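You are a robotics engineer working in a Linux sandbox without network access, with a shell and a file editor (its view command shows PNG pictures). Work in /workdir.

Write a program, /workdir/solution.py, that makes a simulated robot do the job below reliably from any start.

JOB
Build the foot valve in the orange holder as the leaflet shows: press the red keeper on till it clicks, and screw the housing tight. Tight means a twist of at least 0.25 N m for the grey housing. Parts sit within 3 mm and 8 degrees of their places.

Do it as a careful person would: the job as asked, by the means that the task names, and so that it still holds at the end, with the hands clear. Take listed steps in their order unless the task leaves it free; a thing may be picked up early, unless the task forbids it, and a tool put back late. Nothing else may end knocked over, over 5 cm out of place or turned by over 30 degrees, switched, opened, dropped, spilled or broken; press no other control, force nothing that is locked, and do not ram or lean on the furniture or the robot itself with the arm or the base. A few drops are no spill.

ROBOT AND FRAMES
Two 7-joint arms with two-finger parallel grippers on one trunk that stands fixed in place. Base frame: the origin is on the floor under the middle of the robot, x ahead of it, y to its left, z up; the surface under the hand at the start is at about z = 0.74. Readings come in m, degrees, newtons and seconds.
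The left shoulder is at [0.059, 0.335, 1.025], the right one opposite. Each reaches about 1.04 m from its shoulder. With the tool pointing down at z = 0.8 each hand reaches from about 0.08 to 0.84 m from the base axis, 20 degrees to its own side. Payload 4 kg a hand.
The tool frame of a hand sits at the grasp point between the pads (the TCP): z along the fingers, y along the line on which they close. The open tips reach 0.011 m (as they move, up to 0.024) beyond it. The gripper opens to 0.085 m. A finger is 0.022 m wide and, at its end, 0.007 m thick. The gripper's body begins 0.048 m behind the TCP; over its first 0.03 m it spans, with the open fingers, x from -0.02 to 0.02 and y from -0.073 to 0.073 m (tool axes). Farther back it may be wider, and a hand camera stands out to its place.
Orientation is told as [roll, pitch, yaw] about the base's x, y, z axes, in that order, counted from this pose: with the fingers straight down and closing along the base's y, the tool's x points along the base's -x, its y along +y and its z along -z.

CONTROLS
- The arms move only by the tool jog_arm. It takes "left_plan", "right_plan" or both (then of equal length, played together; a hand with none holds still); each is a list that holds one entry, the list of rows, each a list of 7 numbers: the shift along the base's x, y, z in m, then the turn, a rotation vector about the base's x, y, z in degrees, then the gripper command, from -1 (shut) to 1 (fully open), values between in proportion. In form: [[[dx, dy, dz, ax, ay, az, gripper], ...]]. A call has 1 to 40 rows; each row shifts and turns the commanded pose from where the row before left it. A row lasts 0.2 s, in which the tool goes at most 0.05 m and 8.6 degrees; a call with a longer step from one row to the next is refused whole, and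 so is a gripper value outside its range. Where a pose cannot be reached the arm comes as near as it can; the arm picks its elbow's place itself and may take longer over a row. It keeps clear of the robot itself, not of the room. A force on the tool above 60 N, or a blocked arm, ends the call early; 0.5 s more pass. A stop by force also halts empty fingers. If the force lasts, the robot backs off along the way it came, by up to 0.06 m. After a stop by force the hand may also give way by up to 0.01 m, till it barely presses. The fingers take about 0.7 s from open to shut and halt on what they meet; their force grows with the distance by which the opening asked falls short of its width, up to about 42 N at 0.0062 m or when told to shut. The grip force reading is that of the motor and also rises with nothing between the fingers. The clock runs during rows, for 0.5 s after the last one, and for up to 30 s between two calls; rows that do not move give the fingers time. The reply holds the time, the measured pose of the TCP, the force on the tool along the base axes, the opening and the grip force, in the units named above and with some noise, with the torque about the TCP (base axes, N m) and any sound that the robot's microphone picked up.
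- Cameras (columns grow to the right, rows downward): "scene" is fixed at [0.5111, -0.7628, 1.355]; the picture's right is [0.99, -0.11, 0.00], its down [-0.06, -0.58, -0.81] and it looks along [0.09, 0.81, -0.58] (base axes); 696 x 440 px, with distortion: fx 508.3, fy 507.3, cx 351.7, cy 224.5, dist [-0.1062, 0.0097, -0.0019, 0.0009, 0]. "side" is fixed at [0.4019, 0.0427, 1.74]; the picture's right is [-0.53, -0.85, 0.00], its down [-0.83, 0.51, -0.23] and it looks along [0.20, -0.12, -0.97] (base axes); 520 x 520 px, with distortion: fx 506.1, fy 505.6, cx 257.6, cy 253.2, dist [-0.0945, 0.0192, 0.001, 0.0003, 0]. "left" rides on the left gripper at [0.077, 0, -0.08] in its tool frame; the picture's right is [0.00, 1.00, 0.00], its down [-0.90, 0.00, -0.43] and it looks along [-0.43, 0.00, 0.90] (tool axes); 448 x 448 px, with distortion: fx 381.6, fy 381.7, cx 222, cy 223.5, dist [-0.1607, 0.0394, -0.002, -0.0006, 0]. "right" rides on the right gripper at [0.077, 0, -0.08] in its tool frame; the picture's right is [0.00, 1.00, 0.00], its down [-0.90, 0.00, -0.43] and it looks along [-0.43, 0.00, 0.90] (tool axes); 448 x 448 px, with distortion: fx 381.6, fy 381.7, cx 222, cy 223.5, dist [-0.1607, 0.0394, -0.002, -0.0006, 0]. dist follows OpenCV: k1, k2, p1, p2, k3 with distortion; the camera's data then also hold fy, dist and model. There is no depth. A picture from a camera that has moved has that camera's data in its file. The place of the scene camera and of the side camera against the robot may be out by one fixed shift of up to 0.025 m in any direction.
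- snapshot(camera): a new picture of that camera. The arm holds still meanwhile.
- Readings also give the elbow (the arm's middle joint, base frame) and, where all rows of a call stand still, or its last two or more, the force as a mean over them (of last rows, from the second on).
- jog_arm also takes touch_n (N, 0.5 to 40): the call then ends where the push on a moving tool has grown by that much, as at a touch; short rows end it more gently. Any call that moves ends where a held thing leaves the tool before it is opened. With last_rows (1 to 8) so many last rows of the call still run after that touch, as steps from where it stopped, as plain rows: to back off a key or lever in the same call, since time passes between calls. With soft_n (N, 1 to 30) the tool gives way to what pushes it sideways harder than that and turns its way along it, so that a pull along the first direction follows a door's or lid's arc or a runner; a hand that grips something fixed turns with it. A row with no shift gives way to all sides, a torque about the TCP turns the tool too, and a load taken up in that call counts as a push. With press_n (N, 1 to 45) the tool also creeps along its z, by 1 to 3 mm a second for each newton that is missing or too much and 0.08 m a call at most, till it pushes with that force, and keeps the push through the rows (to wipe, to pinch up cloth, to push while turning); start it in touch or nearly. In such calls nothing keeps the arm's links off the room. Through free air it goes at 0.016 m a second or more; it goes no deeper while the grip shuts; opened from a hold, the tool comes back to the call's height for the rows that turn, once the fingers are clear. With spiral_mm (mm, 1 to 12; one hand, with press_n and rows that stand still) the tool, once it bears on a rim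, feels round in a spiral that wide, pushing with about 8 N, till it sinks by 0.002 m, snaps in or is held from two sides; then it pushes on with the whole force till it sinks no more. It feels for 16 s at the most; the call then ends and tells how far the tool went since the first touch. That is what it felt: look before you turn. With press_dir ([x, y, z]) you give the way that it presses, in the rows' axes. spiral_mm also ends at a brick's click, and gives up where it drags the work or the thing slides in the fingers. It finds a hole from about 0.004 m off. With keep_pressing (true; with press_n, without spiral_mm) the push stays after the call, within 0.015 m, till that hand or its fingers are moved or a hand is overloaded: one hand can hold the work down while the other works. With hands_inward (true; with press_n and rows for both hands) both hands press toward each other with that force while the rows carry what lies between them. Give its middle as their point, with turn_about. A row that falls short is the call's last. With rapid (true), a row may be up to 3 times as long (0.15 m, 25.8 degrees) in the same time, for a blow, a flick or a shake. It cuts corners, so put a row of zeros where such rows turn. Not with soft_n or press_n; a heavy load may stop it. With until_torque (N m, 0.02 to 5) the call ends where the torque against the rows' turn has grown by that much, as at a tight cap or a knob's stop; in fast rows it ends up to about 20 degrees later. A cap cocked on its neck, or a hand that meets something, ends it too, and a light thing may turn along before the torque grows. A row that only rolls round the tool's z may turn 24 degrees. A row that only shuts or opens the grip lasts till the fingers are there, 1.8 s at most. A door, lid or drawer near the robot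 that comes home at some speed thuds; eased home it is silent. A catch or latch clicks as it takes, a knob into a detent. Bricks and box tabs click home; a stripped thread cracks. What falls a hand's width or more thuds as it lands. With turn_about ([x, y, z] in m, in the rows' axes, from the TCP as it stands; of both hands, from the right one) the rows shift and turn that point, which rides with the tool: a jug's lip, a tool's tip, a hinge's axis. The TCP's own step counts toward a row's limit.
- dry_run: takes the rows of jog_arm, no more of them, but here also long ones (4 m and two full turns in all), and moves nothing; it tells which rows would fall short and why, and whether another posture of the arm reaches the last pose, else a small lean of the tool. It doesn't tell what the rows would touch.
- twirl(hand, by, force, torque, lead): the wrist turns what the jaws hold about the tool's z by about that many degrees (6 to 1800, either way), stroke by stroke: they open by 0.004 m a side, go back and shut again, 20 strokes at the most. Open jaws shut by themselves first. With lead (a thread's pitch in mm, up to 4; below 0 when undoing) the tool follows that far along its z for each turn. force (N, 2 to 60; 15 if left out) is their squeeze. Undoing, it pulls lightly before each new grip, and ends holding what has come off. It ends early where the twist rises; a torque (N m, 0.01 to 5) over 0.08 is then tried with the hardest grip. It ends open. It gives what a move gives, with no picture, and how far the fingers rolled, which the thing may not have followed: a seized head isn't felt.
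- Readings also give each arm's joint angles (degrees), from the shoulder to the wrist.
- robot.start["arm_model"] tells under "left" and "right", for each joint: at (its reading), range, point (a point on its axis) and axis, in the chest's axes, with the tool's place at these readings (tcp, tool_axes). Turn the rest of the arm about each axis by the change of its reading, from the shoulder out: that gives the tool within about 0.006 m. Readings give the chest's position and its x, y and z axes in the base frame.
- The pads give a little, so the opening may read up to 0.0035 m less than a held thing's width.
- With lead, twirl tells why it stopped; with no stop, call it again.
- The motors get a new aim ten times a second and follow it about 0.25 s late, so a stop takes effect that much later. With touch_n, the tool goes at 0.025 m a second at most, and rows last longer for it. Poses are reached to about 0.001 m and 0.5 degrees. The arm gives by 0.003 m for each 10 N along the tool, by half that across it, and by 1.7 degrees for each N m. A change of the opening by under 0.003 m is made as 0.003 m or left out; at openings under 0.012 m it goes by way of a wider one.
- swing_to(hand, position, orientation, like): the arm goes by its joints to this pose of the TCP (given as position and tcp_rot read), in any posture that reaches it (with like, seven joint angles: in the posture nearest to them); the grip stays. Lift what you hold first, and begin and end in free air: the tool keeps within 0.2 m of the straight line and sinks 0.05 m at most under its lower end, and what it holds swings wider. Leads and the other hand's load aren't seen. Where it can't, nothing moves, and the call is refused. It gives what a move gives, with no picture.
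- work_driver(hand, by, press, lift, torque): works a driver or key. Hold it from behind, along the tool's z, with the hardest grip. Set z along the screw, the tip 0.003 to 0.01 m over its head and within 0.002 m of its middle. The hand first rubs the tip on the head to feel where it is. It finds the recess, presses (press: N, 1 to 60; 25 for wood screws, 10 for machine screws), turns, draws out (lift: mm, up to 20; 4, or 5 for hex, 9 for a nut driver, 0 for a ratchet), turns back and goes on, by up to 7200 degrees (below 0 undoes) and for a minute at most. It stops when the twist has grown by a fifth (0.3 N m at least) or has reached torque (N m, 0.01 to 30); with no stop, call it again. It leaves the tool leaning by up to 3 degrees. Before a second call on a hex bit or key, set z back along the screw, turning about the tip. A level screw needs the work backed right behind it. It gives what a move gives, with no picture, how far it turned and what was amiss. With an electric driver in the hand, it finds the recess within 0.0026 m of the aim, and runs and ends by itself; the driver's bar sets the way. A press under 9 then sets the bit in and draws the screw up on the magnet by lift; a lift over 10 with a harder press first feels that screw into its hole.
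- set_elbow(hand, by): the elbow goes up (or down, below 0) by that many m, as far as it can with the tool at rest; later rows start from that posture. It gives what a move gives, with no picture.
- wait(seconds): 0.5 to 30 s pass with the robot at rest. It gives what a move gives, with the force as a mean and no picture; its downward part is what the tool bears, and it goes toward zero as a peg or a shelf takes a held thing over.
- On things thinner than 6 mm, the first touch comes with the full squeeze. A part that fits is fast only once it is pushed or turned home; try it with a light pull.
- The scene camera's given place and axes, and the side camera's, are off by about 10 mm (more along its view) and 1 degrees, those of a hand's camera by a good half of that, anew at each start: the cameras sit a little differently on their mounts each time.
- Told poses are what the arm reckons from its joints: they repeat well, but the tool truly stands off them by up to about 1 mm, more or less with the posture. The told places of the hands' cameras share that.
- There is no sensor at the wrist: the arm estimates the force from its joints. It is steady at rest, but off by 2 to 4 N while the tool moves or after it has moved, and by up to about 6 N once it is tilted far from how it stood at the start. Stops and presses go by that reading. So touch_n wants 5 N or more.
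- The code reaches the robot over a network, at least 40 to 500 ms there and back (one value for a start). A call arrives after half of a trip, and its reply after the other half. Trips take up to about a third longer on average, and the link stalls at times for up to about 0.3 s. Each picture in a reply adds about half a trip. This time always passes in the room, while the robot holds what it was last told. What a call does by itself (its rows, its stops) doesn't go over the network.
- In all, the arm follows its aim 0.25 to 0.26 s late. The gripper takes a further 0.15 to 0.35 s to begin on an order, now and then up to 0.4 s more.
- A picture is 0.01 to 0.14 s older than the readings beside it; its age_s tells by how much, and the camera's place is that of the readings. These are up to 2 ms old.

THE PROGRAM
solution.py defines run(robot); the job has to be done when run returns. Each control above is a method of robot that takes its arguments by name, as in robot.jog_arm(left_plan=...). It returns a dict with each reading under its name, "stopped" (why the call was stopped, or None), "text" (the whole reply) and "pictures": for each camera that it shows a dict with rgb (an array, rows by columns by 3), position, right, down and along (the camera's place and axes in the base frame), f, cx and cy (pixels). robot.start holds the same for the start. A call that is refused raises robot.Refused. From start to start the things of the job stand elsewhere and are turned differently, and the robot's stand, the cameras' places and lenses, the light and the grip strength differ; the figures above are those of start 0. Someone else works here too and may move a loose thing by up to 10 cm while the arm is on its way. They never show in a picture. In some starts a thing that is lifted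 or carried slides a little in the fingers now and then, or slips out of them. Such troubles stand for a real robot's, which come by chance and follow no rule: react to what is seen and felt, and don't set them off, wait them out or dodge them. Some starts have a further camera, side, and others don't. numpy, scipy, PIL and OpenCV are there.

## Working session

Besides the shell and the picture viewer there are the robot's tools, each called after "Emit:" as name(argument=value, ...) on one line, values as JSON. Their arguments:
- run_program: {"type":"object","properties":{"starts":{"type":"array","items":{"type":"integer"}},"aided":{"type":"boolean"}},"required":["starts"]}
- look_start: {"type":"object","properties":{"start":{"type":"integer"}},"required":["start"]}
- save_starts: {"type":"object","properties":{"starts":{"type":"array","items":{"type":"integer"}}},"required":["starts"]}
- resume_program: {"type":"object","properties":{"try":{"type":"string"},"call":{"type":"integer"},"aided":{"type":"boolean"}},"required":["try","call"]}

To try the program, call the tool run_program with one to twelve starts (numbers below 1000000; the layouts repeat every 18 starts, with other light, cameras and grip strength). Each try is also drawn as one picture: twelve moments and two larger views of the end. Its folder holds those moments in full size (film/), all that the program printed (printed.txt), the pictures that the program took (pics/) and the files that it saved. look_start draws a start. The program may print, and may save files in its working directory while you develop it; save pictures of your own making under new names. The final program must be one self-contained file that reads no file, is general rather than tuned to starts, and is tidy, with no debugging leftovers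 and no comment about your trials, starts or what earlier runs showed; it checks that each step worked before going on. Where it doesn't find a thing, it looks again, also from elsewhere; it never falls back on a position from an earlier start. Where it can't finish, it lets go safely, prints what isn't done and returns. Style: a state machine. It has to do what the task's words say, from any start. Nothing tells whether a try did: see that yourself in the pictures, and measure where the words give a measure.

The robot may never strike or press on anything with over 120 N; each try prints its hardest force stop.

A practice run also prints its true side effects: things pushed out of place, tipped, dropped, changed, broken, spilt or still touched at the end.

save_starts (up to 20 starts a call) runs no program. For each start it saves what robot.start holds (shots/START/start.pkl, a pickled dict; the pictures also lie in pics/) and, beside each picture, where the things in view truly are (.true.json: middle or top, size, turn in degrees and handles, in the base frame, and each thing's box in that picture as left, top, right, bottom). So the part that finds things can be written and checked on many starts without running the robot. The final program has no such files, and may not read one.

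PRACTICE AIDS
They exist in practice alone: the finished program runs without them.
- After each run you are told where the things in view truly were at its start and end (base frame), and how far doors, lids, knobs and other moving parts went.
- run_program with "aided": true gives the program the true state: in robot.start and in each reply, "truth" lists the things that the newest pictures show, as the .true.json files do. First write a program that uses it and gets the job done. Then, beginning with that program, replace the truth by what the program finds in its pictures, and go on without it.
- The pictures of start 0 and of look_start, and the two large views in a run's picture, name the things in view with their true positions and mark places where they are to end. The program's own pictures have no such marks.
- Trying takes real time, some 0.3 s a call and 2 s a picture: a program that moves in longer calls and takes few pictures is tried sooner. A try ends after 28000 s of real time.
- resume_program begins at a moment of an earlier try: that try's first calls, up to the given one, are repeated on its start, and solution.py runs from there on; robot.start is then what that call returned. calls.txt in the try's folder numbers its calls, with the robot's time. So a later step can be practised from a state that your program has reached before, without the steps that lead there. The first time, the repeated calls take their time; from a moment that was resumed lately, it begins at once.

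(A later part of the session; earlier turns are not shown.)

```bash
cd /workdir && ls runs | tail -20; ls runs/026_start1; cat runs/026_start0/printed.txt | head -150; cat dev/layouts.py; cat dev/data.py
```

```text
022_start18
022_start21
022_start23
022_start24
022_start27
022_start28
022_start29
022_start30
022_start31
022_start32
022_start33
022_start34
024_start3
025_start3
026_start0
026_start1
026_start2
026_start4
026_start5
026_start6
calls.txt
film
film.png
log.pkl
pics
printed.txt
solution.py
strainer/SURVEY call 0 t 0 cpu 0
strainer/CALIBRATE call 28 t 37 cpu 1
    holder [617.3  49.7 750. ] [ 2.1 -0.6 -2.5  0.1  0.2 -0.5] [-6.8  8.7 -1.9 -0.4 -0.4 -0.1]
strainer/TAKE_STOCK call 62 t 89 cpu 3
    find #17 housing ('1.00', [758.0, -338.0, 766.0], 90) 
    find #17 strainer ('1.76', [503.0, -21.0, 769.0], 0) 
    find #17 seat ('1.32', [798.0, -114.0, 764.0], 0) 
    find #17 o-ring ('1.12', [589.0, 271.0, 761.0], 0) 
    find #17 disc ('1.51', [592.0, 197.0, 761.0], 0) 
    find #17 flange ('1.11', [723.0, 6.0, 748.0], 135) 
    find #17 keeper ('1.56', [719.0, -107.0, 764.0], 0) 
    find #17 spring ('0.79', [613.0, -216.0, 747.0], 0) 
strainer/LOCATE call 62 t 89 cpu 28
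    find #19 strainer ('1.54', [503.0, -21.0, 769.0], 0) err [-0.5 -1.2 -0.3] tilt 0/0
strainer/PICK call 68 t 120 cpu 30
    plan left w 40.6 open 59 [186.  -0.   0.] phi 0
    sink False went 14.8 of 15.3 side [1.3 0.3]  F [-0.4 -1.2 -0.1]
    closed 42.1 force 25.5 calls 1
    in-hand #21 1.55 [-0.2  0.4 -0.1] [-0.1  0.3 -0. ] err [-1.1 -0.6 -0.5] tilt 0/0
strainer/INSERT call 80 t 141 cpu 31
    in-hand #22 1.53 [-0.1  0.  -0.1] [ 0.   0.2 -0. ] err [-1.2 -0.8 -0.6] tilt 0/0
    refine #22 holder 1.50 moved [0.3 0.4 0.5] at [0.3 0.4 0.5] tilt 0.0 
    sink False went 7.1 of 9.0 side [ 0.  -0.2] bottom 8.3 F [-1.8  0.2  3.4]
    sink True went -1.2 of 9.0 side [ 0.1 -0.2] bottom 7.9 F [-1.4 -1.3  0. ]
strainer/INSERT call 88 t 154 cpu 31
    in-hand #23 1.42 [ 2.   0.2 -0. ] [ 0.1 -1.8  0.1] err [0.  0.4 1.8] tilt 2/1
    refine #23 holder 1.49 moved [0.6 0.5 0.5] at [0.6 0.5 0.5] tilt 0.0 
    sink False went 8.9 of 9.0 side [-0.2 -0.2] bottom 6.5 F [-0.5 -0.2  1.3]
    sink True went 4.2 of 9.0 side [ 0.8 -0.1] bottom 2.2 F [-0.6 -0.4  2.9]
strainer/INSPECT call 97 t 167 cpu 32
    refine #25 strainer 1.70 moved [1.  0.5 1.5] at [0.9 0.8 1.5] tilt 0.7 err [0.3 0.2 1.3] tilt 1/0
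strainer/NEXT_PART call 103 t 170 cpu 32
seat/LOCATE call 103 t 170 cpu 32
    find #27 seat ('1.38', [797.0, -113.0, 764.0], 0) err [-0.9  0.6 -0.1] tilt 0/0
seat/PICK call 109 t 175 cpu 33
    plan right w 6 open 24 [195. -15.  -0.] phi 15
    sink False went 30.4 of 31.0 side [-0.8 -0.2]  F [0.6 1.1 0.7]
    closed 5.9 force 40.0 calls 1
    in-hand #29 0.96 [ 0. -0.  0.] [-0.   0.3 -0.1] err [-1.  -0.5 -0.4] tilt 0/0
seat/INSERT call 121 t 199 cpu 34
    in-hand #30 1.29 [-0.1 -0.  -0. ] [-0.1  0.2 -0.5] err [-1.5 -0.7 -0.3] tilt 0/0
    refine #30 strainer 1.57 moved [-0.6 -0.1 -0.4] at [0.3 0.7 1.1] tilt 0.7 err [-0.4  0.1  0.9] tilt 1/0
    sink False went 8.3 of 9.0 side [-0.   0.1] bottom 54.4 F [-0.6  1.6  1.1]
    sink False went 1.7 of 5.0 side [0.6 0.1] bottom 52.1 F [-1.4  1.6  5.5]
seat/INSPECT call 130 t 214 cpu 34
    refine #32 seat 1.48 moved [-0.2 -0.3 -2.7] at [ 0.6  0.1 53.3] tilt 0.6 err [-0.9 -0.4  1.1] tilt 1/0
seat/NEXT_PART call 136 t 217 cpu 34
disc/LOCATE call 136 t 217 cpu 34
    find #34 disc ('1.42', [591.0, 196.0, 761.0], 0) err [-0.8 -0.6  0.1] tilt 0/0
disc/PICK call 144 t 226 cpu 35
    plan left w 32 open 50 [120.  -0.  -0.] phi 0
    sink False went 11.6 of 11.9 side [0.2 0.1]  F [-0.5 -0.6 -0.5]
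    closed 31.3 force 19.4 calls 1
    in-hand #36 1.34 [-0.3  0.5 -0.3] [-0.2  1.6  0. ] err [-0.8  2.5 -0.8] tilt 2/1
disc/INSERT call 154 t 241 cpu 35
    in-hand #37 1.39 [-0. -0. -0.] [-0.1  0.1  0.1] err [-1.   2.7 -0.3] tilt 0/2
    refine #37 seat 1.15 moved [0.2 1.6 0.2] at [ 0.9  1.8 53.4] tilt 1.0 err [-0.7  1.2  1.3] tilt 1/0
    sink False went 5.8 of 9.6 side [ 1.2 -0.7] bottom 99.9 F [-1.6  0.2  6.1]
    sink True went -2.8 of 35.0 side [ 0.5 -0.4] bottom 99.5 F [-1.1 -1.   0.3]
disc/INSERT call 162 t 252 cpu 35
    in-hand #38 1.40 [-0.2  0.   0. ] [-0.  -2.3  0. ] err [-1.   2.7 -1. ] tilt 2/4
    refine #38 seat 1.11 moved [0.3 1.5 0.1] at [ 1.   1.6 53.4] tilt 0.7 err [-0.6  1.1  1.2] tilt 1/0
    sink False went 6.8 of 9.2 side [0.1 0.6] bottom 98.4 F [-1.  -0.3  3.8]
    sink True went -2.1 of 35.0 side [0.6 0.3] bottom 98.5 F [-0.6  0.1  0.7]
disc/INSERT call 170 t 262 cpu 36
    in-hand #39 1.38 [ 0.6 -0.   0. ] [-0.   0.6 -0. ] err [-1.1  1.3  0.5] tilt 1/2
    refine #39 seat 1.12 moved [0.4 1.4 0.1] at [ 1.1  1.6 53.4] tilt 0.8 err [-0.5  1.   1.2] tilt 1/0
    HELD [0.2 0.4 4.2] [0.  0.  0.1] at [619.8  50.5 871.2] [118.9   0.3  -0.1] F [-0.4  0.6  4.2] [21.7, 52.5, -11.5, 57.3, 9.9, 71.2, 29.1] time: 267.6 left_position: [0.6198, 0.0505, 0.8712] left_tcp_rot: [-0.1, -0.3, 118.9] left_ft_force: [-0.4, 0.6, 4.2] left_wrist_torque: [0.09, -0.01,
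Setback with the disc: the left arm was held up
disc/RECOVER call 175 t 268 cpu 36
    HELD [-0.4 -0.5 -4.7] [-0.   0.2  0. ] at [619.4  50.  881.5] [118.9   0.4   0.1] F [ 0.   0.  -1.7] [21.7, 52.0, -11.6, 56.3, 9.7, 72.9, 29.2] time: 269.0 left_position: [0.6194, 0.05, 0.8815] left_tcp_rot: [0.1, -0.4, 118.9] left_ft_force: [0.0, 0.0, -1.7] left_wrist_torque: [0.06, 0.01, -0.
Setback with the disc: the left arm was held up
disc/RECOVER call 176 t 269 cpu 36
disc/SET_DOWN call 178 t 271 cpu 36
Setback with the disc: there is no way to put it down
disc/RECOVER call 178 t 271 cpu 36
disc/INSERT call 178 t 271 cpu 36
    in-hand #40 1.38 [ 0. -0. -0.] [ 0.  0. -0.] err [-0.6  1.8  0.5] tilt 0/2
    refine #40 seat 1.10 moved [0.4 1.4 0.1] at [ 1.1  1.4 53.4] tilt 0.5 err [-0.5  1.   1.3] tilt 0/0
    sink True went 5.9 of 9.9 side [ 0.6 -0.3] bottom 100.0 F [-0.8 -0.1  1.3]
disc/INSERT call 185 t 280 cpu 36
    in-hand #41 1.40 [-0.5  0.   0. ] [-0.  -0.8 -0. ] err [-1.2  1.9 -0.5] tilt 1/2
    refine #41 seat 1.12 moved [0.3 1.  0.1] at [ 0.9  1.2 53.4] tilt 0.9 err [-0.6  0.6  1.2] tilt 1/0
    sink False went 7.0 of 9.3 side [0.2 0.1] bottom 98.3 F [-1.3 -0.4  2.7]
    sink True went -2.0 of 35.0 side [0.4 0. ] bottom 98.4 F [-0.3 -0.6  0.6]
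disc/INSERT call 193 t 289 cpu 36
    in-hand #42 1.38 [0.6 0.  0. ] [ 0.   0.9 -0. ] err [-1.1  1.5  0.2] tilt 1/1
    refine #42 seat 1.09 moved [0.4 1.2 0.1] at [ 1.1  1.4 53.4] tilt 0.8 err [-0.5  0.8  1.2] tilt 1/0
    sink False went 6.3 of 10.1 side [0.3 0.1] bottom 100.0 F [-1.4  0.2  6.2]
    sink True went -3.5 of 35.0 side [ 0.1 -0.2] bottom 100.3 F [-0.1 -0.1  2.1]
disc/INSERT call 201 t 299 cpu 36
    in-hand #43 1.41 [-0.7  0.   0. ] [-0.  -1.1 -0. ] err [-0.5  2.2 -0.9] tilt 1/2
    refine #43 seat 1.11 moved [0.3 1.1 0.1] at [ 1.   1.3 53.4] tilt 0.7 err [-0.6  0.7  1.2] tilt 1/0
    sink False went 6.2 of 9.2 side [0.1 0.2] bottom 99.0 F [-2.  -1.   5.2]
    sink True went -2.4 of 35.0 side [0.2 0.1] bottom 98.9 F [-1.2 -1.3  0.9]
disc/INSERT call 209 t 309 cpu 37
    in-hand #44 1.40 [ 0.3 -0.   0. ] [-0.  -0.1 -0. ] err [-1.2  2.3 -0. ] tilt 0/2
    refine #44 seat 1.10 moved [0.  1.1 0.1] at [ 0.7  1.2 53.4] tilt 0.7 err [-0.9  0.7  1.2] tilt 1/0
    sink False went 6.0 of 9.6 side [ 0.5 -0.7] bottom 99.7 F [-1.2 -0.8  6.4]
    sink True went -3.0 of 35.0 side [ 0.1 -0.3] bottom 99.6 F [ 0.1 -0.8  0.4]
disc/INSERT call 217 t 318 cpu 37
    in-hand #45 1.44 [-0.2 -0.  -0. ] [ 0.  -1.3  0. ] err [-1.2  1.8 -0.5] tilt 1/2
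    refine #45 seat 1.11 moved [0.1 1.1 0.1] at [ 0.8  1.3 53.4] tilt 0.7 err [-0.8  0.7  1.2] tilt 1/0
    sink False went 10.8 of 9.5 side [ 0.2 -0. ] bottom 94.8 F [-0.6 -0.8  0.6]
    HELD [ 0.6 -0.3  4.4] [ 0.  -0.1  0. ] at [618.3  52.3 837. ] [118.7  -2.1  -0.3] F [-1.2 -0.1  5.9] [20.4, 52.7, -11.9, 63.9, 9.6, 62.4, 29.5] time: 328.3 left_position: [0.6183, 0.0523, 0.837] left_tcp_rot: [-0.3, 2.1, 118.7] left_ft_force: [-1.2, -0.1, 5.9] left_wrist_torque: [-0.03, -0.11,
Setback with the disc: the left arm was held up
disc/RECOVER call 223 t 328 cpu 37
disc/SET_DOWN call 225 t 331 cpu 37
Setback with the disc: there is no way to put it down
disc/RECOVER call 225 t 331 cpu 37
disc/INSERT call 225 t 331 cpu 37
    in-hand #46 1.43 [-0.  0. -0.] [ 0.  -0.1  0. ] err [-1.1  2.  -0.5] tilt 0/1
    refine #46 seat 1.11 moved [-0.4  1.2  0.1] at [ 0.3  1.3 53.4] tilt 0.6 err [-0.3  0.8  1.2] tilt 1/0
    sink False went 11.5 of 9.5 side [-0.1  0.2] bottom 93.9 F [-0.3 -0.4 -0.6]
    sink True went 30.1 of 35.0 side [0.2 0.3] bottom 65.4 F [-1.1 -0.6  1.3]
disc/INSPECT call 234 t 347 cpu 37
    refine #48 disc 1.39 moved [-0.1  1.1  0.3] at [ 0.5  1.2 64.3] tilt 2.2 err [-0.1  0.8  0.5] tilt 2/0
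disc/NEXT_PART call 240 t 350 cpu 38
flange/LOCATE call 240 t 350 cpu 38
    find #50 flange ('1.15', [723.0, 7.0, 748.0], 135) err [  4.6   4.  -15.6] tilt 135/0
flange/PICK call 246 t 354 cpu 39
    plan left w 27.8 open 46 [198.9   1.   10.5] phi 135
Setback with the flange: it has moved
flange/RECOVER call 250 t 360 cpu 39
flange/LOCATE call 252 t 364 cpu 39
    find #53 flange ('0.90', [717.0, 3.0, 764.0], 0) err [-0.7  0.4  0. ] tilt 0/0
flange/PICK call 258 t 368 cpu 40
    plan left w 13.8 open 32 [150. -10.   0.] phi 10
    sink False went 13.1 of 13.5 side [0.6 0.3]  F [-0.9 -0.5  0.5]
    closed 13.5 force 24.6 calls 1
    in-hand #55 1.77 [-0.1  0.4 -0.1] [-0.  -1.2 -0.1] err [-0.9  1.   0.7] tilt 1/0
flange/INSERT call 268 t 382 cpu 41
    in-hand #56 1.74 [0.1 0.1 0.1] [-0.1 -0.2 -0.2] err [-1.2  1.1 -0.1] tilt 0/1
    refine #56 seat 1.39 moved [0.3 0.1 0.1] at [ 1.1 -0.2 53.3] tilt 0.4 err [-0.6 -0.3  1.2] tilt 0/0
    sink False went 9.3 of 9.0 side [ 0.1 -0.1] bottom 95.7 F [-0.2 -1.8  1.2]
    sink False went 27.0 of 30.0 side [ 0.1 -0.3] bottom 68.9 F [-1.8 -1.6  3.9]
flange/INSPECT call 277 t 398 cpu 41
    refine #58 flange 1.29 moved [ 0.8 -0.3  1.7] at [ 1.5 -0.3 70.7] tilt 0.4 err [-0.2  0.4  1.7] tilt 0/0
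flange/NEXT_PART call 283 t 401 cpu 42
spring/LOCATE call 283 t 401 cpu 42
    find #60 spring ('0.85', [612.0, -216.0, 747.0], 0) err [-1.   0.2  0.3] tilt 0/0
spring/PICK call 291 t 410 cpu 42
    plan right w 12 open 30 [180.  -0.   0.] phi 0
    sink False went 18.6 of 18.7 side [0.6 0.3]  F [ 0.7  1.3 -0.2]
    closed 11.9 force 25.1 calls 1
    in-hand #62 0.69 [-0.1  0.  -0.1] [-0.   0.1  0. ] err [-2.2  0.3 -0.5] tilt 0/0
spring/INSERT call 301 t 425 cpu 43
    in-hand #63 0.76 [-0. -0. -0.] [ 0.   0.2 -0. ] err [-1.9 -0.7  0. ] tilt 0/0
    refine #63 seat 1.00 moved [-0.6 -0.5 -0. ] at [-0.3 -0.3 53.2] tilt 1.4 err [-1.5  0.1  1.1] tilt 1/0
    sink False went 9.1 of 9.0 side [ 0.3 -0.1] bottom 95.9 F [0.7 1.2 0.5]
import json,glob,pickle,numpy as np,cv2,math
H=json.load(open('dev/holders.json'))
LAY={}
for s in range(18):
    T={}
    for f in glob.glob(f'shots/{s}/pics/*.true.json'):
        for t in json.load(open(f))['things']: T[t['name']]=t
    LAY[s]=T
if __name__=='__main__':
    ims=[]
    for s,T in LAY.items():
        im=np.full((300,420,3),255,np.uint8)
        P=lambda x,y:(int(210-y*400),int(300-(x-0.25)*400))
        for sy in(.335,-.335): cv2.circle(im,P(.059,sy),int(.715*400),(200,200,200),1)
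        cv2.circle(im,P(*H[str(s)]),14,(0,128,255),2)
        for n,t in T.items():
            c=t['centre']; a=math.radians(t['yaw']); u=np.array([math.cos(a),math.sin(a)]); v=np.array([-u[1],u[0]])
            col={'blue':(255,0,0),'stem':(150,150,150),'rubb':(0,0,0),'bras':(0,180,220),'stee':(0,160,0),'blac':(0,0,0),'red ':(0,0,255),'grey':(100,100,100)}.get(n[:4],(100,160,200))
            if 'strip' in n or 'housing' in n:
                l,w=(t['size'][0],t['size'][1]) if 'strip' in n else (.085,.051)
                pts=np.array([P(*(np.array(c[:2])+u*l/2*i+v*w/2*j)) for i,j in[(1,1),(1,-1),(-1,-1),(-1,1)]]); cv2.polylines(im,[pts],True,col,1)
                if 'housing' in n: cv2.circle(im,P(*(np.array(c[:2])+u*.042)),3,col,-1)
            else: cv2.circle(im,P(*c[:2]),max(2,int(t['size'][0]*200)),col,1)
        st=pickle.load(open(f'shots/{s}/start.pkl','rb'))
        cv2.putText(im,f"{s} n={len(T)} {'side' if 'side' in st['pictures'] else ''}",(3,14),0,.5,(0,0,0),1); cv2.rectangle(im,(0,0),(419,299),(0,0,0),1); ims.append(im)
        print(s,st['left_position'],st['right_position'],st['left_tcp_rot'],st['right_tcp_rot'],st['chest position'],np.round(st['pictures']['scene']['position'],2), st['left_grip_width'])
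    M=np.vstack([np.hstack((ims+[ims[0]*0]*2)[i*4:i*4+4]) for i in range(5)]); cv2.imwrite('/tmp/a.png',M)
exec(open('/workdir/dev/lib.py').read())
np.set_printoptions(precision=2,suppress=True,linewidth=160)
RUNS={}
for d in sorted(glob.glob('/workdir/runs/02[1-9]_start*')):
    if os.path.exists(d+'/truth.pkl'): RUNS[int(d.split('start')[1])]=d
def load(s):
    L=pickle.load(open(RUNS[s]+'/views.pkl','rb')); T=pickle.load(open(RUNS[s]+'/truth.pkl','rb'))
    return [(l[0],l[1],View(l[2],Pose(l[3],l[4]),l[5])) for l in L],T
CAL=pickle.load(open('/workdir/dev/calib.pkl','rb'))
def cload(s):
    V,T=load(s); p,R,ms=CAL[s]
    return [(t,h,v.remounted(Pose(*ms[h=='right']))) for t,h,v in V],T,Pose(p,R)
def tname(T,part): return [n for n in T if n.endswith(part.name)][0]
```

View /workdir/start0/pics/000_scene.png

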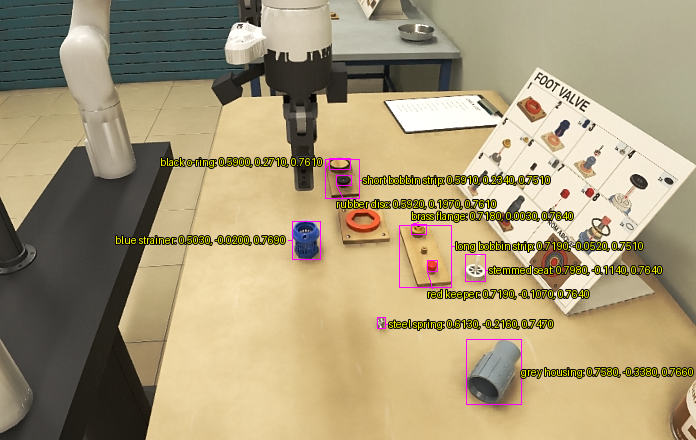

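```bash
cd /workdir && for r in 025_start3 026_start0 026_start1 026_start2 026_start4 026_start5 026_start6; do echo == $r; grep -A3 "/INSPECT" runs/$r/printed.txt | grep refine | cut -c1-130; done; grep -h "dry:" runs/02[456]*/printed.txt | cut -c1-330; grep -h -B2 -A1 "heard" runs/026_start2/printed.txt runs/026_start4/printed.txt | cut -c1-200
```

```text
== 025_start3
    refine #24 strainer 1.78 moved [0.5 0.1 0.2] at [0.7 0.1 0.2] tilt 0.3 err [ 0.1  0.2 -0.1] tilt 0/0
    refine #31 seat 1.41 moved [ 0.4 -0.4 -0.3] at [ 0.5 -0.1 51.7] tilt 1.0 err [-0.6 -0.2 -0.5] tilt 1/0
    refine #38 disc 1.31 moved [ 0.9 -0.2 -0.2] at [ 1.6 -0.4 63.8] tilt 1.3 err [ 0.2 -0.3 -0.1] tilt 1/0
    refine #45 flange 1.51 moved [ 0.8 -0.6  0.6] at [ 1.5 -0.9 69.6] tilt 0.2 err [0.1 0.2 0.6] tilt 0/0
    refine #52 spring 1.35 moved [ 0.2  0.7 -0.3] at [ 1.1  0.4 78.7] tilt 0.6 err [-0.3 -0.5 -0.1] tilt 1/0
    refine #59 keeper 1.53 moved [-0.5  0.8 -1.3] at [ 0.7  0.2 94.7] tilt 0.5 err [-0.7 -0.6 -1.5] tilt 1/0
    refine #66 o-ring 1.15 moved [ 0.1 -0.   0.6] at [ 0.6  0.1 46.6] tilt 0.8 err [0.1 0.2 0.5] tilt 1/0
    refine #78 housing 1.08 moved [0.2 0.4 0.6] at [ 1.   0.9 49.6] tilt 0.8 err [ 0.2  0.6 -0. ] tilt 1/0
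== 026_start0
    refine #25 strainer 1.70 moved [1.  0.5 1.5] at [0.9 0.8 1.5] tilt 0.7 err [0.3 0.2 1.3] tilt 1/0
    refine #32 seat 1.48 moved [-0.2 -0.3 -2.7] at [ 0.6  0.1 53.3] tilt 0.6 err [-0.9 -0.4  1.1] tilt 1/0
    refine #48 disc 1.39 moved [-0.1  1.1  0.3] at [ 0.5  1.2 64.3] tilt 2.2 err [-0.1  0.8  0.5] tilt 2/0
    refine #58 flange 1.29 moved [ 0.8 -0.3  1.7] at [ 1.5 -0.3 70.7] tilt 0.4 err [-0.2  0.4  1.7] tilt 0/0
    refine #65 spring 1.12 moved [ 0.9 -0.5 -1.5] at [ 1.7 -0.5 77.5] tilt 0.7 err [-1.   0.1 -1.3] tilt 1/0
== 026_start1
    refine #24 strainer 1.79 moved [ 0.2  0.4 -0.1] at [ 0.5  0.4 -0.1] tilt 0.4 err [ 0.4 -0.5 -0.3] tilt 0/0
    refine #31 seat 1.40 moved [ 0.6 -0.3 -0.4] at [ 0.5  0.1 51.6] tilt 0.4 err [-0.2  0.2 -0.5] tilt 0/0
    refine #38 disc 1.29 moved [ 0.6 -0.2 -0.5] at [ 1.3 -0.1 63.5] tilt 1.0 err [ 0.3  0.1 -0.4] tilt 1/0
    refine #45 flange 1.63 moved [ 0.5  0.4 -0.2] at [ 1.1  0.6 68.8] tilt 0.6 err [ 0.2 -0.4 -0.2] tilt 1/0
    refine #52 spring 1.10 moved [-0.6  1.1 -2.2] at [ 0.1  1.2 78.8] tilt 0.2 err [ 0.2 -0.6  0.1] tilt 0/0
    refine #59 keeper 1.52 moved [-0.   0.8 -0.6] at [ 0.8  0.9 95.4] tilt 0.4 err [-0.1  0.1 -0.8] tilt 0/0
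    refine #66 o-ring 0.97 moved [ 0.1 -0.2 -0.3] at [ 0.2  0.1 45.7] tilt 2.1 err [-0.7  0.3 -0.4] tilt 2/0
== 026_start2
    refine #24 strainer 1.78 moved [-0.3  0.3 -0.2] at [ 0.2  0.3 -0.2] tilt 1.0 err [-0.1  0.3 -0.4] tilt 1/0
    refine #31 seat 1.41 moved [ 0.9 -0.1 -1.8] at [ 0.1  0.1 52.2] tilt 0.3 err [-0.7  0.2  0. ] tilt 0/0
    refine #38 disc 1.38 moved [ 0.9  0.1 -1. ] at [ 1.1  0.3 63. ] tilt 1.6 err [-0.9 -0.7 -0.8] tilt 2/0
    refine #45 flange 1.49 moved [1.  0.8 0.1] at [ 1.2  0.9 69.1] tilt 1.1 err [ 0.3 -0.   0.1] tilt 1/0
    refine #52 spring 1.31 moved [-0.3  0.2 -0.6] at [-0.1  0.5 78.4] tilt 0.2 err [-1.  -0.5 -0.4] tilt 0/0
    refine #59 keeper 1.57 moved [ 0.9  1.3 -1.1] at [ 1.2  1.7 94.9] tilt 0.6 err [ 0.3  0.6 -1.3] tilt 1/0
    refine #66 o-ring 1.13 moved [ 0.2 -0.7 -0.3] at [-0.4 -0.4 45.7] tilt 2.0 err [-0.2 -0.3 -0.4] tilt 2/0
    refine #78 housing 1.01 moved [ 0.4 -0.2  0.6] at [-0.4  0.3 49.5] tilt 0.4 err [-0.   0.1 -0.1] tilt 0/0
== 026_start4
    refine #48 strainer 1.79 moved [ 0.2 -0.3 -0.4] at [ 0.5 -0.3 -0.4] tilt 0.5 err [ 0.5  0.1 -0.7] tilt 1/0
    refine #55 seat 1.33 moved [ 0.4 -0.7 -0.3] at [ 0.2 -0.9 51.7] tilt 0.5 err [-0.3  0.5 -0.5] tilt 1/0
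    refine #64 disc 1.35 moved [ 0.9 -0.3 -1.1] at [ 1.2 -1.2 62.9] tilt 0.6 err [ 0.5  0.2 -1. ] tilt 1/0
    refine #71 flange 1.47 moved [ 0.6  0.4 -0.4] at [ 1.  -0.7 68.6] tilt 1.9 err [ 0.3 -0.2 -0.5] tilt 2/0
    refine #78 spring 1.12 moved [ 0.6  0.1 -0.7] at [ 1.1 -0.9 78.3] tilt 0.6 err [ 0.3 -0.4 -0.5] tilt 1/0
    refine #85 keeper 1.54 moved [ 0.2 -0.1 -0.6] at [ 0.9 -1.1 95.4] tilt 0.5 err [ 0.1  0.4 -0.8] tilt 1/0
    refine #92 o-ring 1.08 moved [-0.9 -0.9  0.3] at [-0.9 -1.2 46.3] tilt 2.5 err [-0.6 -0.8  0.2] tilt 3/0
    refine #108 housing 0.95 moved [ 0.3 -0.3  0.3] at [ 0.5 -0.7 49.3] tilt 0.2 err [ 0.6 -0.2 -0.3] tilt 0/0
== 026_start5
    refine #24 strainer 1.71 moved [ 0.3 -0.3  0.1] at [ 0.7 -0.3  0.1] tilt 0.7 err [-0.1  0.2 -0.1] tilt 1/0
    refine #31 seat 1.42 moved [ 0.5 -0.3  0.3] at [ 0.4 -0.6 52.3] tilt 0.5 err [-0.9  0.9  0.2] tilt 0/0
    refine #38 disc 1.30 moved [ 0.  -0.2 -1.3] at [ 0.4 -0.9 62.7] tilt 1.0 err [-1.  -0.3 -1.2] tilt 1/0
    refine #45 flange 1.63 moved [ 1.1 -0.5  0.5] at [ 1.6 -1.1 69.5] tilt 0.1 err [0.1 0.4 0.5] tilt 0/0
    refine #52 spring 1.31 moved [ 0.5  0.8 -1. ] at [ 1.   0.1 78. ] tilt 0.4 err [-1.4  0.6 -0.8] tilt 0/0
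    refine #59 keeper 1.41 moved [ 0.6  0.8 -0.8] at [ 1.3  0.1 95.2] tilt 0.1 err [-0.1  0.6 -1.1] tilt 0/0
    refine #66 o-ring 1.14 moved [ 0.5  0.3 -0.3] at [ 0.6 -0.1 45.7] tilt 1.6 err [-0.9  0.4 -0.4] tilt 2/0
    refine #78 housing 1.08 moved [-0.4  0.3  0. ] at [-0.1 -0.1 49. ] tilt 0.4 err [-0.8  0.5 -0.6] tilt 0/0
== 026_start6
    refine #24 strainer 1.76 moved [ 0.1 -0.3 -0.2] at [ 0.3 -0.2 -0.2] tilt 0.5 err [-0.1 -0.3 -0.5] tilt 1/0
    refine #31 seat 1.58 moved [ 1.4 -0.5  0.7] at [ 1.  -0.9 52.7] tilt 0.5 err [0.1 0.1 0.5] tilt 1/0
    refine #41 disc 1.39 moved [-0.3  1.4 -1.9] at [ 0.8  0.5 62.1] tilt 1.3 err [ 0.7 -1.5 -1.8] tilt 1/0
    dry: right hand would fall short: row 8 (row 8: the arm would meet the other arm; short by 0.082 m and 0.0 degrees; no clear posture reaches the last pose from here; it does with the tool turned by [8.0, 0.0, 12.0] degrees about the base axes)
    dry: right hand would fall short: row 7 (row 7: the arm would meet the other arm; short by 0.083 m and 0.0 degrees; no clear posture reaches the last pose from here; it does with the tool turned by [8.0, 0.0, 12.0] degrees about the base axes)
    dry: right hand would fall short: row 2 (row 2: joint 1 at its end (1 is at the shoulder); short by 0.024 m and 0.0 degrees; another posture of the arm reaches the last pose)
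    dry: right hand would fall short: row 2 (row 2: joint 1 at its end (1 is at the shoulder); short by 0.023 m and 0.0 degrees; another posture of the arm reaches the last pose)
keeper/CLICK call 256 t 367 cpu 40
    sink True went 7.1 of 14.0 side [0.1 0.2]  F [0.9 1.3 2.7]
    heard snap
keeper/NEXT_PART call 266 t 386 cpu 40
--
keeper/CLICK call 369 t 516 cpu 61
    sink True went 7.2 of 14.0 side [0.6 0.2]  F [-0.8 -1.5  1.8]
    heard snap
keeper/NEXT_PART call 377 t 528 cpu 61
```

```bash
cd /workdir && sed -n '/housing\/LOCATE/,$p' runs/026_start2/printed.txt | cut -c1-220; sed -n '/keeper\/LOCATE/,/housing\/LOCATE/p' runs/026_start5/printed.txt | cut -c1-220
```

```text
housing/LOCATE call 315 t 458 cpu 41
    find #68 housing ('1.21', [492.0, -212.0, 766.0], 90) err [0.8 0.3 0.1] tilt 90/90
housing/PICK call 323 t 466 cpu 42
    plan right w 52.2 open 70 [298.  35.   0.] phi 55
    sink False went 42.5 of 42.5 side [ 0.3 -0.7]  F [0.  0.2 1. ]
    closed 51.1 force 19.4 calls 1
    in-hand #70 0.82 [ 0.5 -0.   0.4] [0.  0.8 0.1] err [0.3 0.2 0.5] tilt 89/90
housing/INSERT call 333 t 493 cpu 50
housing/SET_DOWN call 333 t 493 cpu 50
    in-hand #71 1.08 [-0.3 -0.2 -0.3] [ 0.  -0.6  0.3] err [ 0.3 -0.6 -0.1] tilt 1/1
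    sink True went 8.5 of 14.0 side [ 0.7 -0.6] bottom -10.4 F [-4.5  1.9 -1.3]
housing/LOCATE call 341 t 508 cpu 50
    find #73 housing ('1.28', [511.0, -120.0, 782.0], 0) err [ 1.1 -0.2  0.3] tilt 0/0
housing/PICK call 347 t 512 cpu 51
    plan right w 38 open 56 [330.   0.  -0.] phi 0
    sink False went 27.0 of 26.7 side [ 0.3 -0.5]  F [-1.1  0.7  0.6]
    closed 37.7 force 19.5 calls 1
    in-hand #75 1.25 [ 0.  -0.2  0. ] [ 0.  -0.3 -0.1] err [ 0.7 -0.6 -0.4] tilt 0/0
housing/INSERT call 357 t 528 cpu 52
    in-hand #76 1.25 [-0. -0. -0.] [ 0.   0.  -0.1] err [ 1.4 -0.5 -0.9] tilt 0/0
    refine #76 strainer 1.10 moved [0.7 0.  0. ] at [ 1.   0.3 -0.2] tilt 1.0 err [ 0.6  0.3 -0.4] tilt 1/0
    sink False went 5.5 of 9.0 side [0.7 0. ] bottom 57.4 F [-0.2  0.2  6.2]
    sink True went -3.0 of 8.0 side [1.  0.3] bottom 57.4 F [0.1 0.3 1.8]
housing/SCREW call 363 t 538 cpu 52
    twirl 1010.0 [0.5188, 0.0497, 0.8886]
    stop: the twist at the wrist rose to the torque asked for
    twirl 431.0 [0.5166, 0.0498, 0.887]
    stop: the twist at the wrist rose to the torque asked for
    twirl 11.0 [0.5168, 0.0497, 0.8879]
housing/INSPECT call 368 t 681 cpu 53
    refine #78 housing 1.01 moved [ 0.4 -0.2  0.6] at [-0.4  0.3 49.5] tilt 0.4 err [-0.   0.1 -0.1] tilt 0/0
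housing/NEXT_PART call 374 t 684 cpu 53
-/FINISH call 374 t 684 cpu 53
The foot valve is built: the keeper has clicked and the housing is tight.
keeper/LOCATE call 225 t 369 cpu 40
    find #54 keeper ('1.51', [682.0, -159.0, 764.0], 0) err [ 0.1  0.2 -0.3] tilt 0/0
keeper/PICK call 231 t 374 cpu 40
    plan right w 17.8 open 36 [150.   0.  -0.] phi 0
    sink False went 18.1 of 17.3 side [0.6 0.4]  F [-1.3 -0.5  0.4]
    closed 17.9 force 20.5 calls 1
    in-hand #56 0.94 [ 0.1 -0.1  0.1] [-0.   0.1  0. ] err [-0.1  0.1  0.3] tilt 0/1
keeper/INSERT call 241 t 391 cpu 41
    in-hand #57 0.93 [-0.  0. -0.] [-0.  0.  0.] err [ 0.2  0.1 -0.4] tilt 0/1
    refine #57 seat 0.77 moved [ 0.3  0.7 -0. ] at [ 0.3  0.3 52.3] tilt 1.4 err [-0.6  0.6  0.1] tilt 1/0
    sink False went 8.8 of 9.0 side [-0.1 -0.2] bottom 96.2 F [-1.  -1.6  1.1]
    sink False went 0.3 of 3.0 side [0.8 0.2] bottom 95.7 F [-1.3 -1.5  4.8]
keeper/INSPECT call 250 t 406 cpu 41
    refine #59 keeper 1.41 moved [ 0.6  0.8 -0.8] at [ 1.3  0.1 95.2] tilt 0.1 err [-0.1  0.6 -1.1] tilt 0/0
keeper/CLICK call 256 t 410 cpu 41
    sink True went 7.5 of 14.0 side [ 0.8 -0.4]  F [-1.1  1.2 -0.8]
    heard snap
keeper/NEXT_PART call 266 t 430 cpu 41
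o-ring/LOCATE call 266 t 430 cpu 41
    find #61 o-ring ('1.30', [678.0, 228.0, 761.0], 0) err [-0.1  0.4 -0.1] tilt 0/0
o-ring/PICK call 272 t 436 cpu 42
    plan left w 49.6 open 68 [195.  -0.  -0.] phi 0
    sink False went 16.4 of 16.6 side [ 0.3 -0.1]  F [ 0.3  0.4 -1.3]
    closed 49.6 force 0.3 calls 17
    in-hand #63 1.22 [ 0.  -0.1  0. ] [-0.1 -0.5 -0. ] err [-0.9  0.3  0.6] tilt 0/0
o-ring/INSERT call 298 t 482 cpu 42
    in-hand #64 1.15 [ 0.1 -0.1  0. ] [0.3 0.  0.1] err [-0.4  1.3  0.3] tilt 0/1
    refine #64 strainer 1.25 moved [-0.   0.4  0. ] at [0.7 0.1 0.2] tilt 0.7 err [-0.2  0.6 -0.1] tilt 1/0
    sink False went 15.9 of 15.8 side [ 0.1 -0.2] bottom 53.8 F [-2.1  1.1  1.1]
    sink True went 0.7 of 11.0 side [ 0.4 -0.4] bottom 53.3 F [-1.1  2.2 -0.1]
o-ring/INSPECT call 307 t 502 cpu 42
    refine #66 o-ring 1.14 moved [ 0.5  0.3 -0.3] at [ 0.6 -0.1 45.7] tilt 1.6 err [-0.9  0.4 -0.4] tilt 2/0
o-ring/NEXT_PART call 313 t 506 cpu 43
housing/LOCATE call 313 t 506 cpu 43
```

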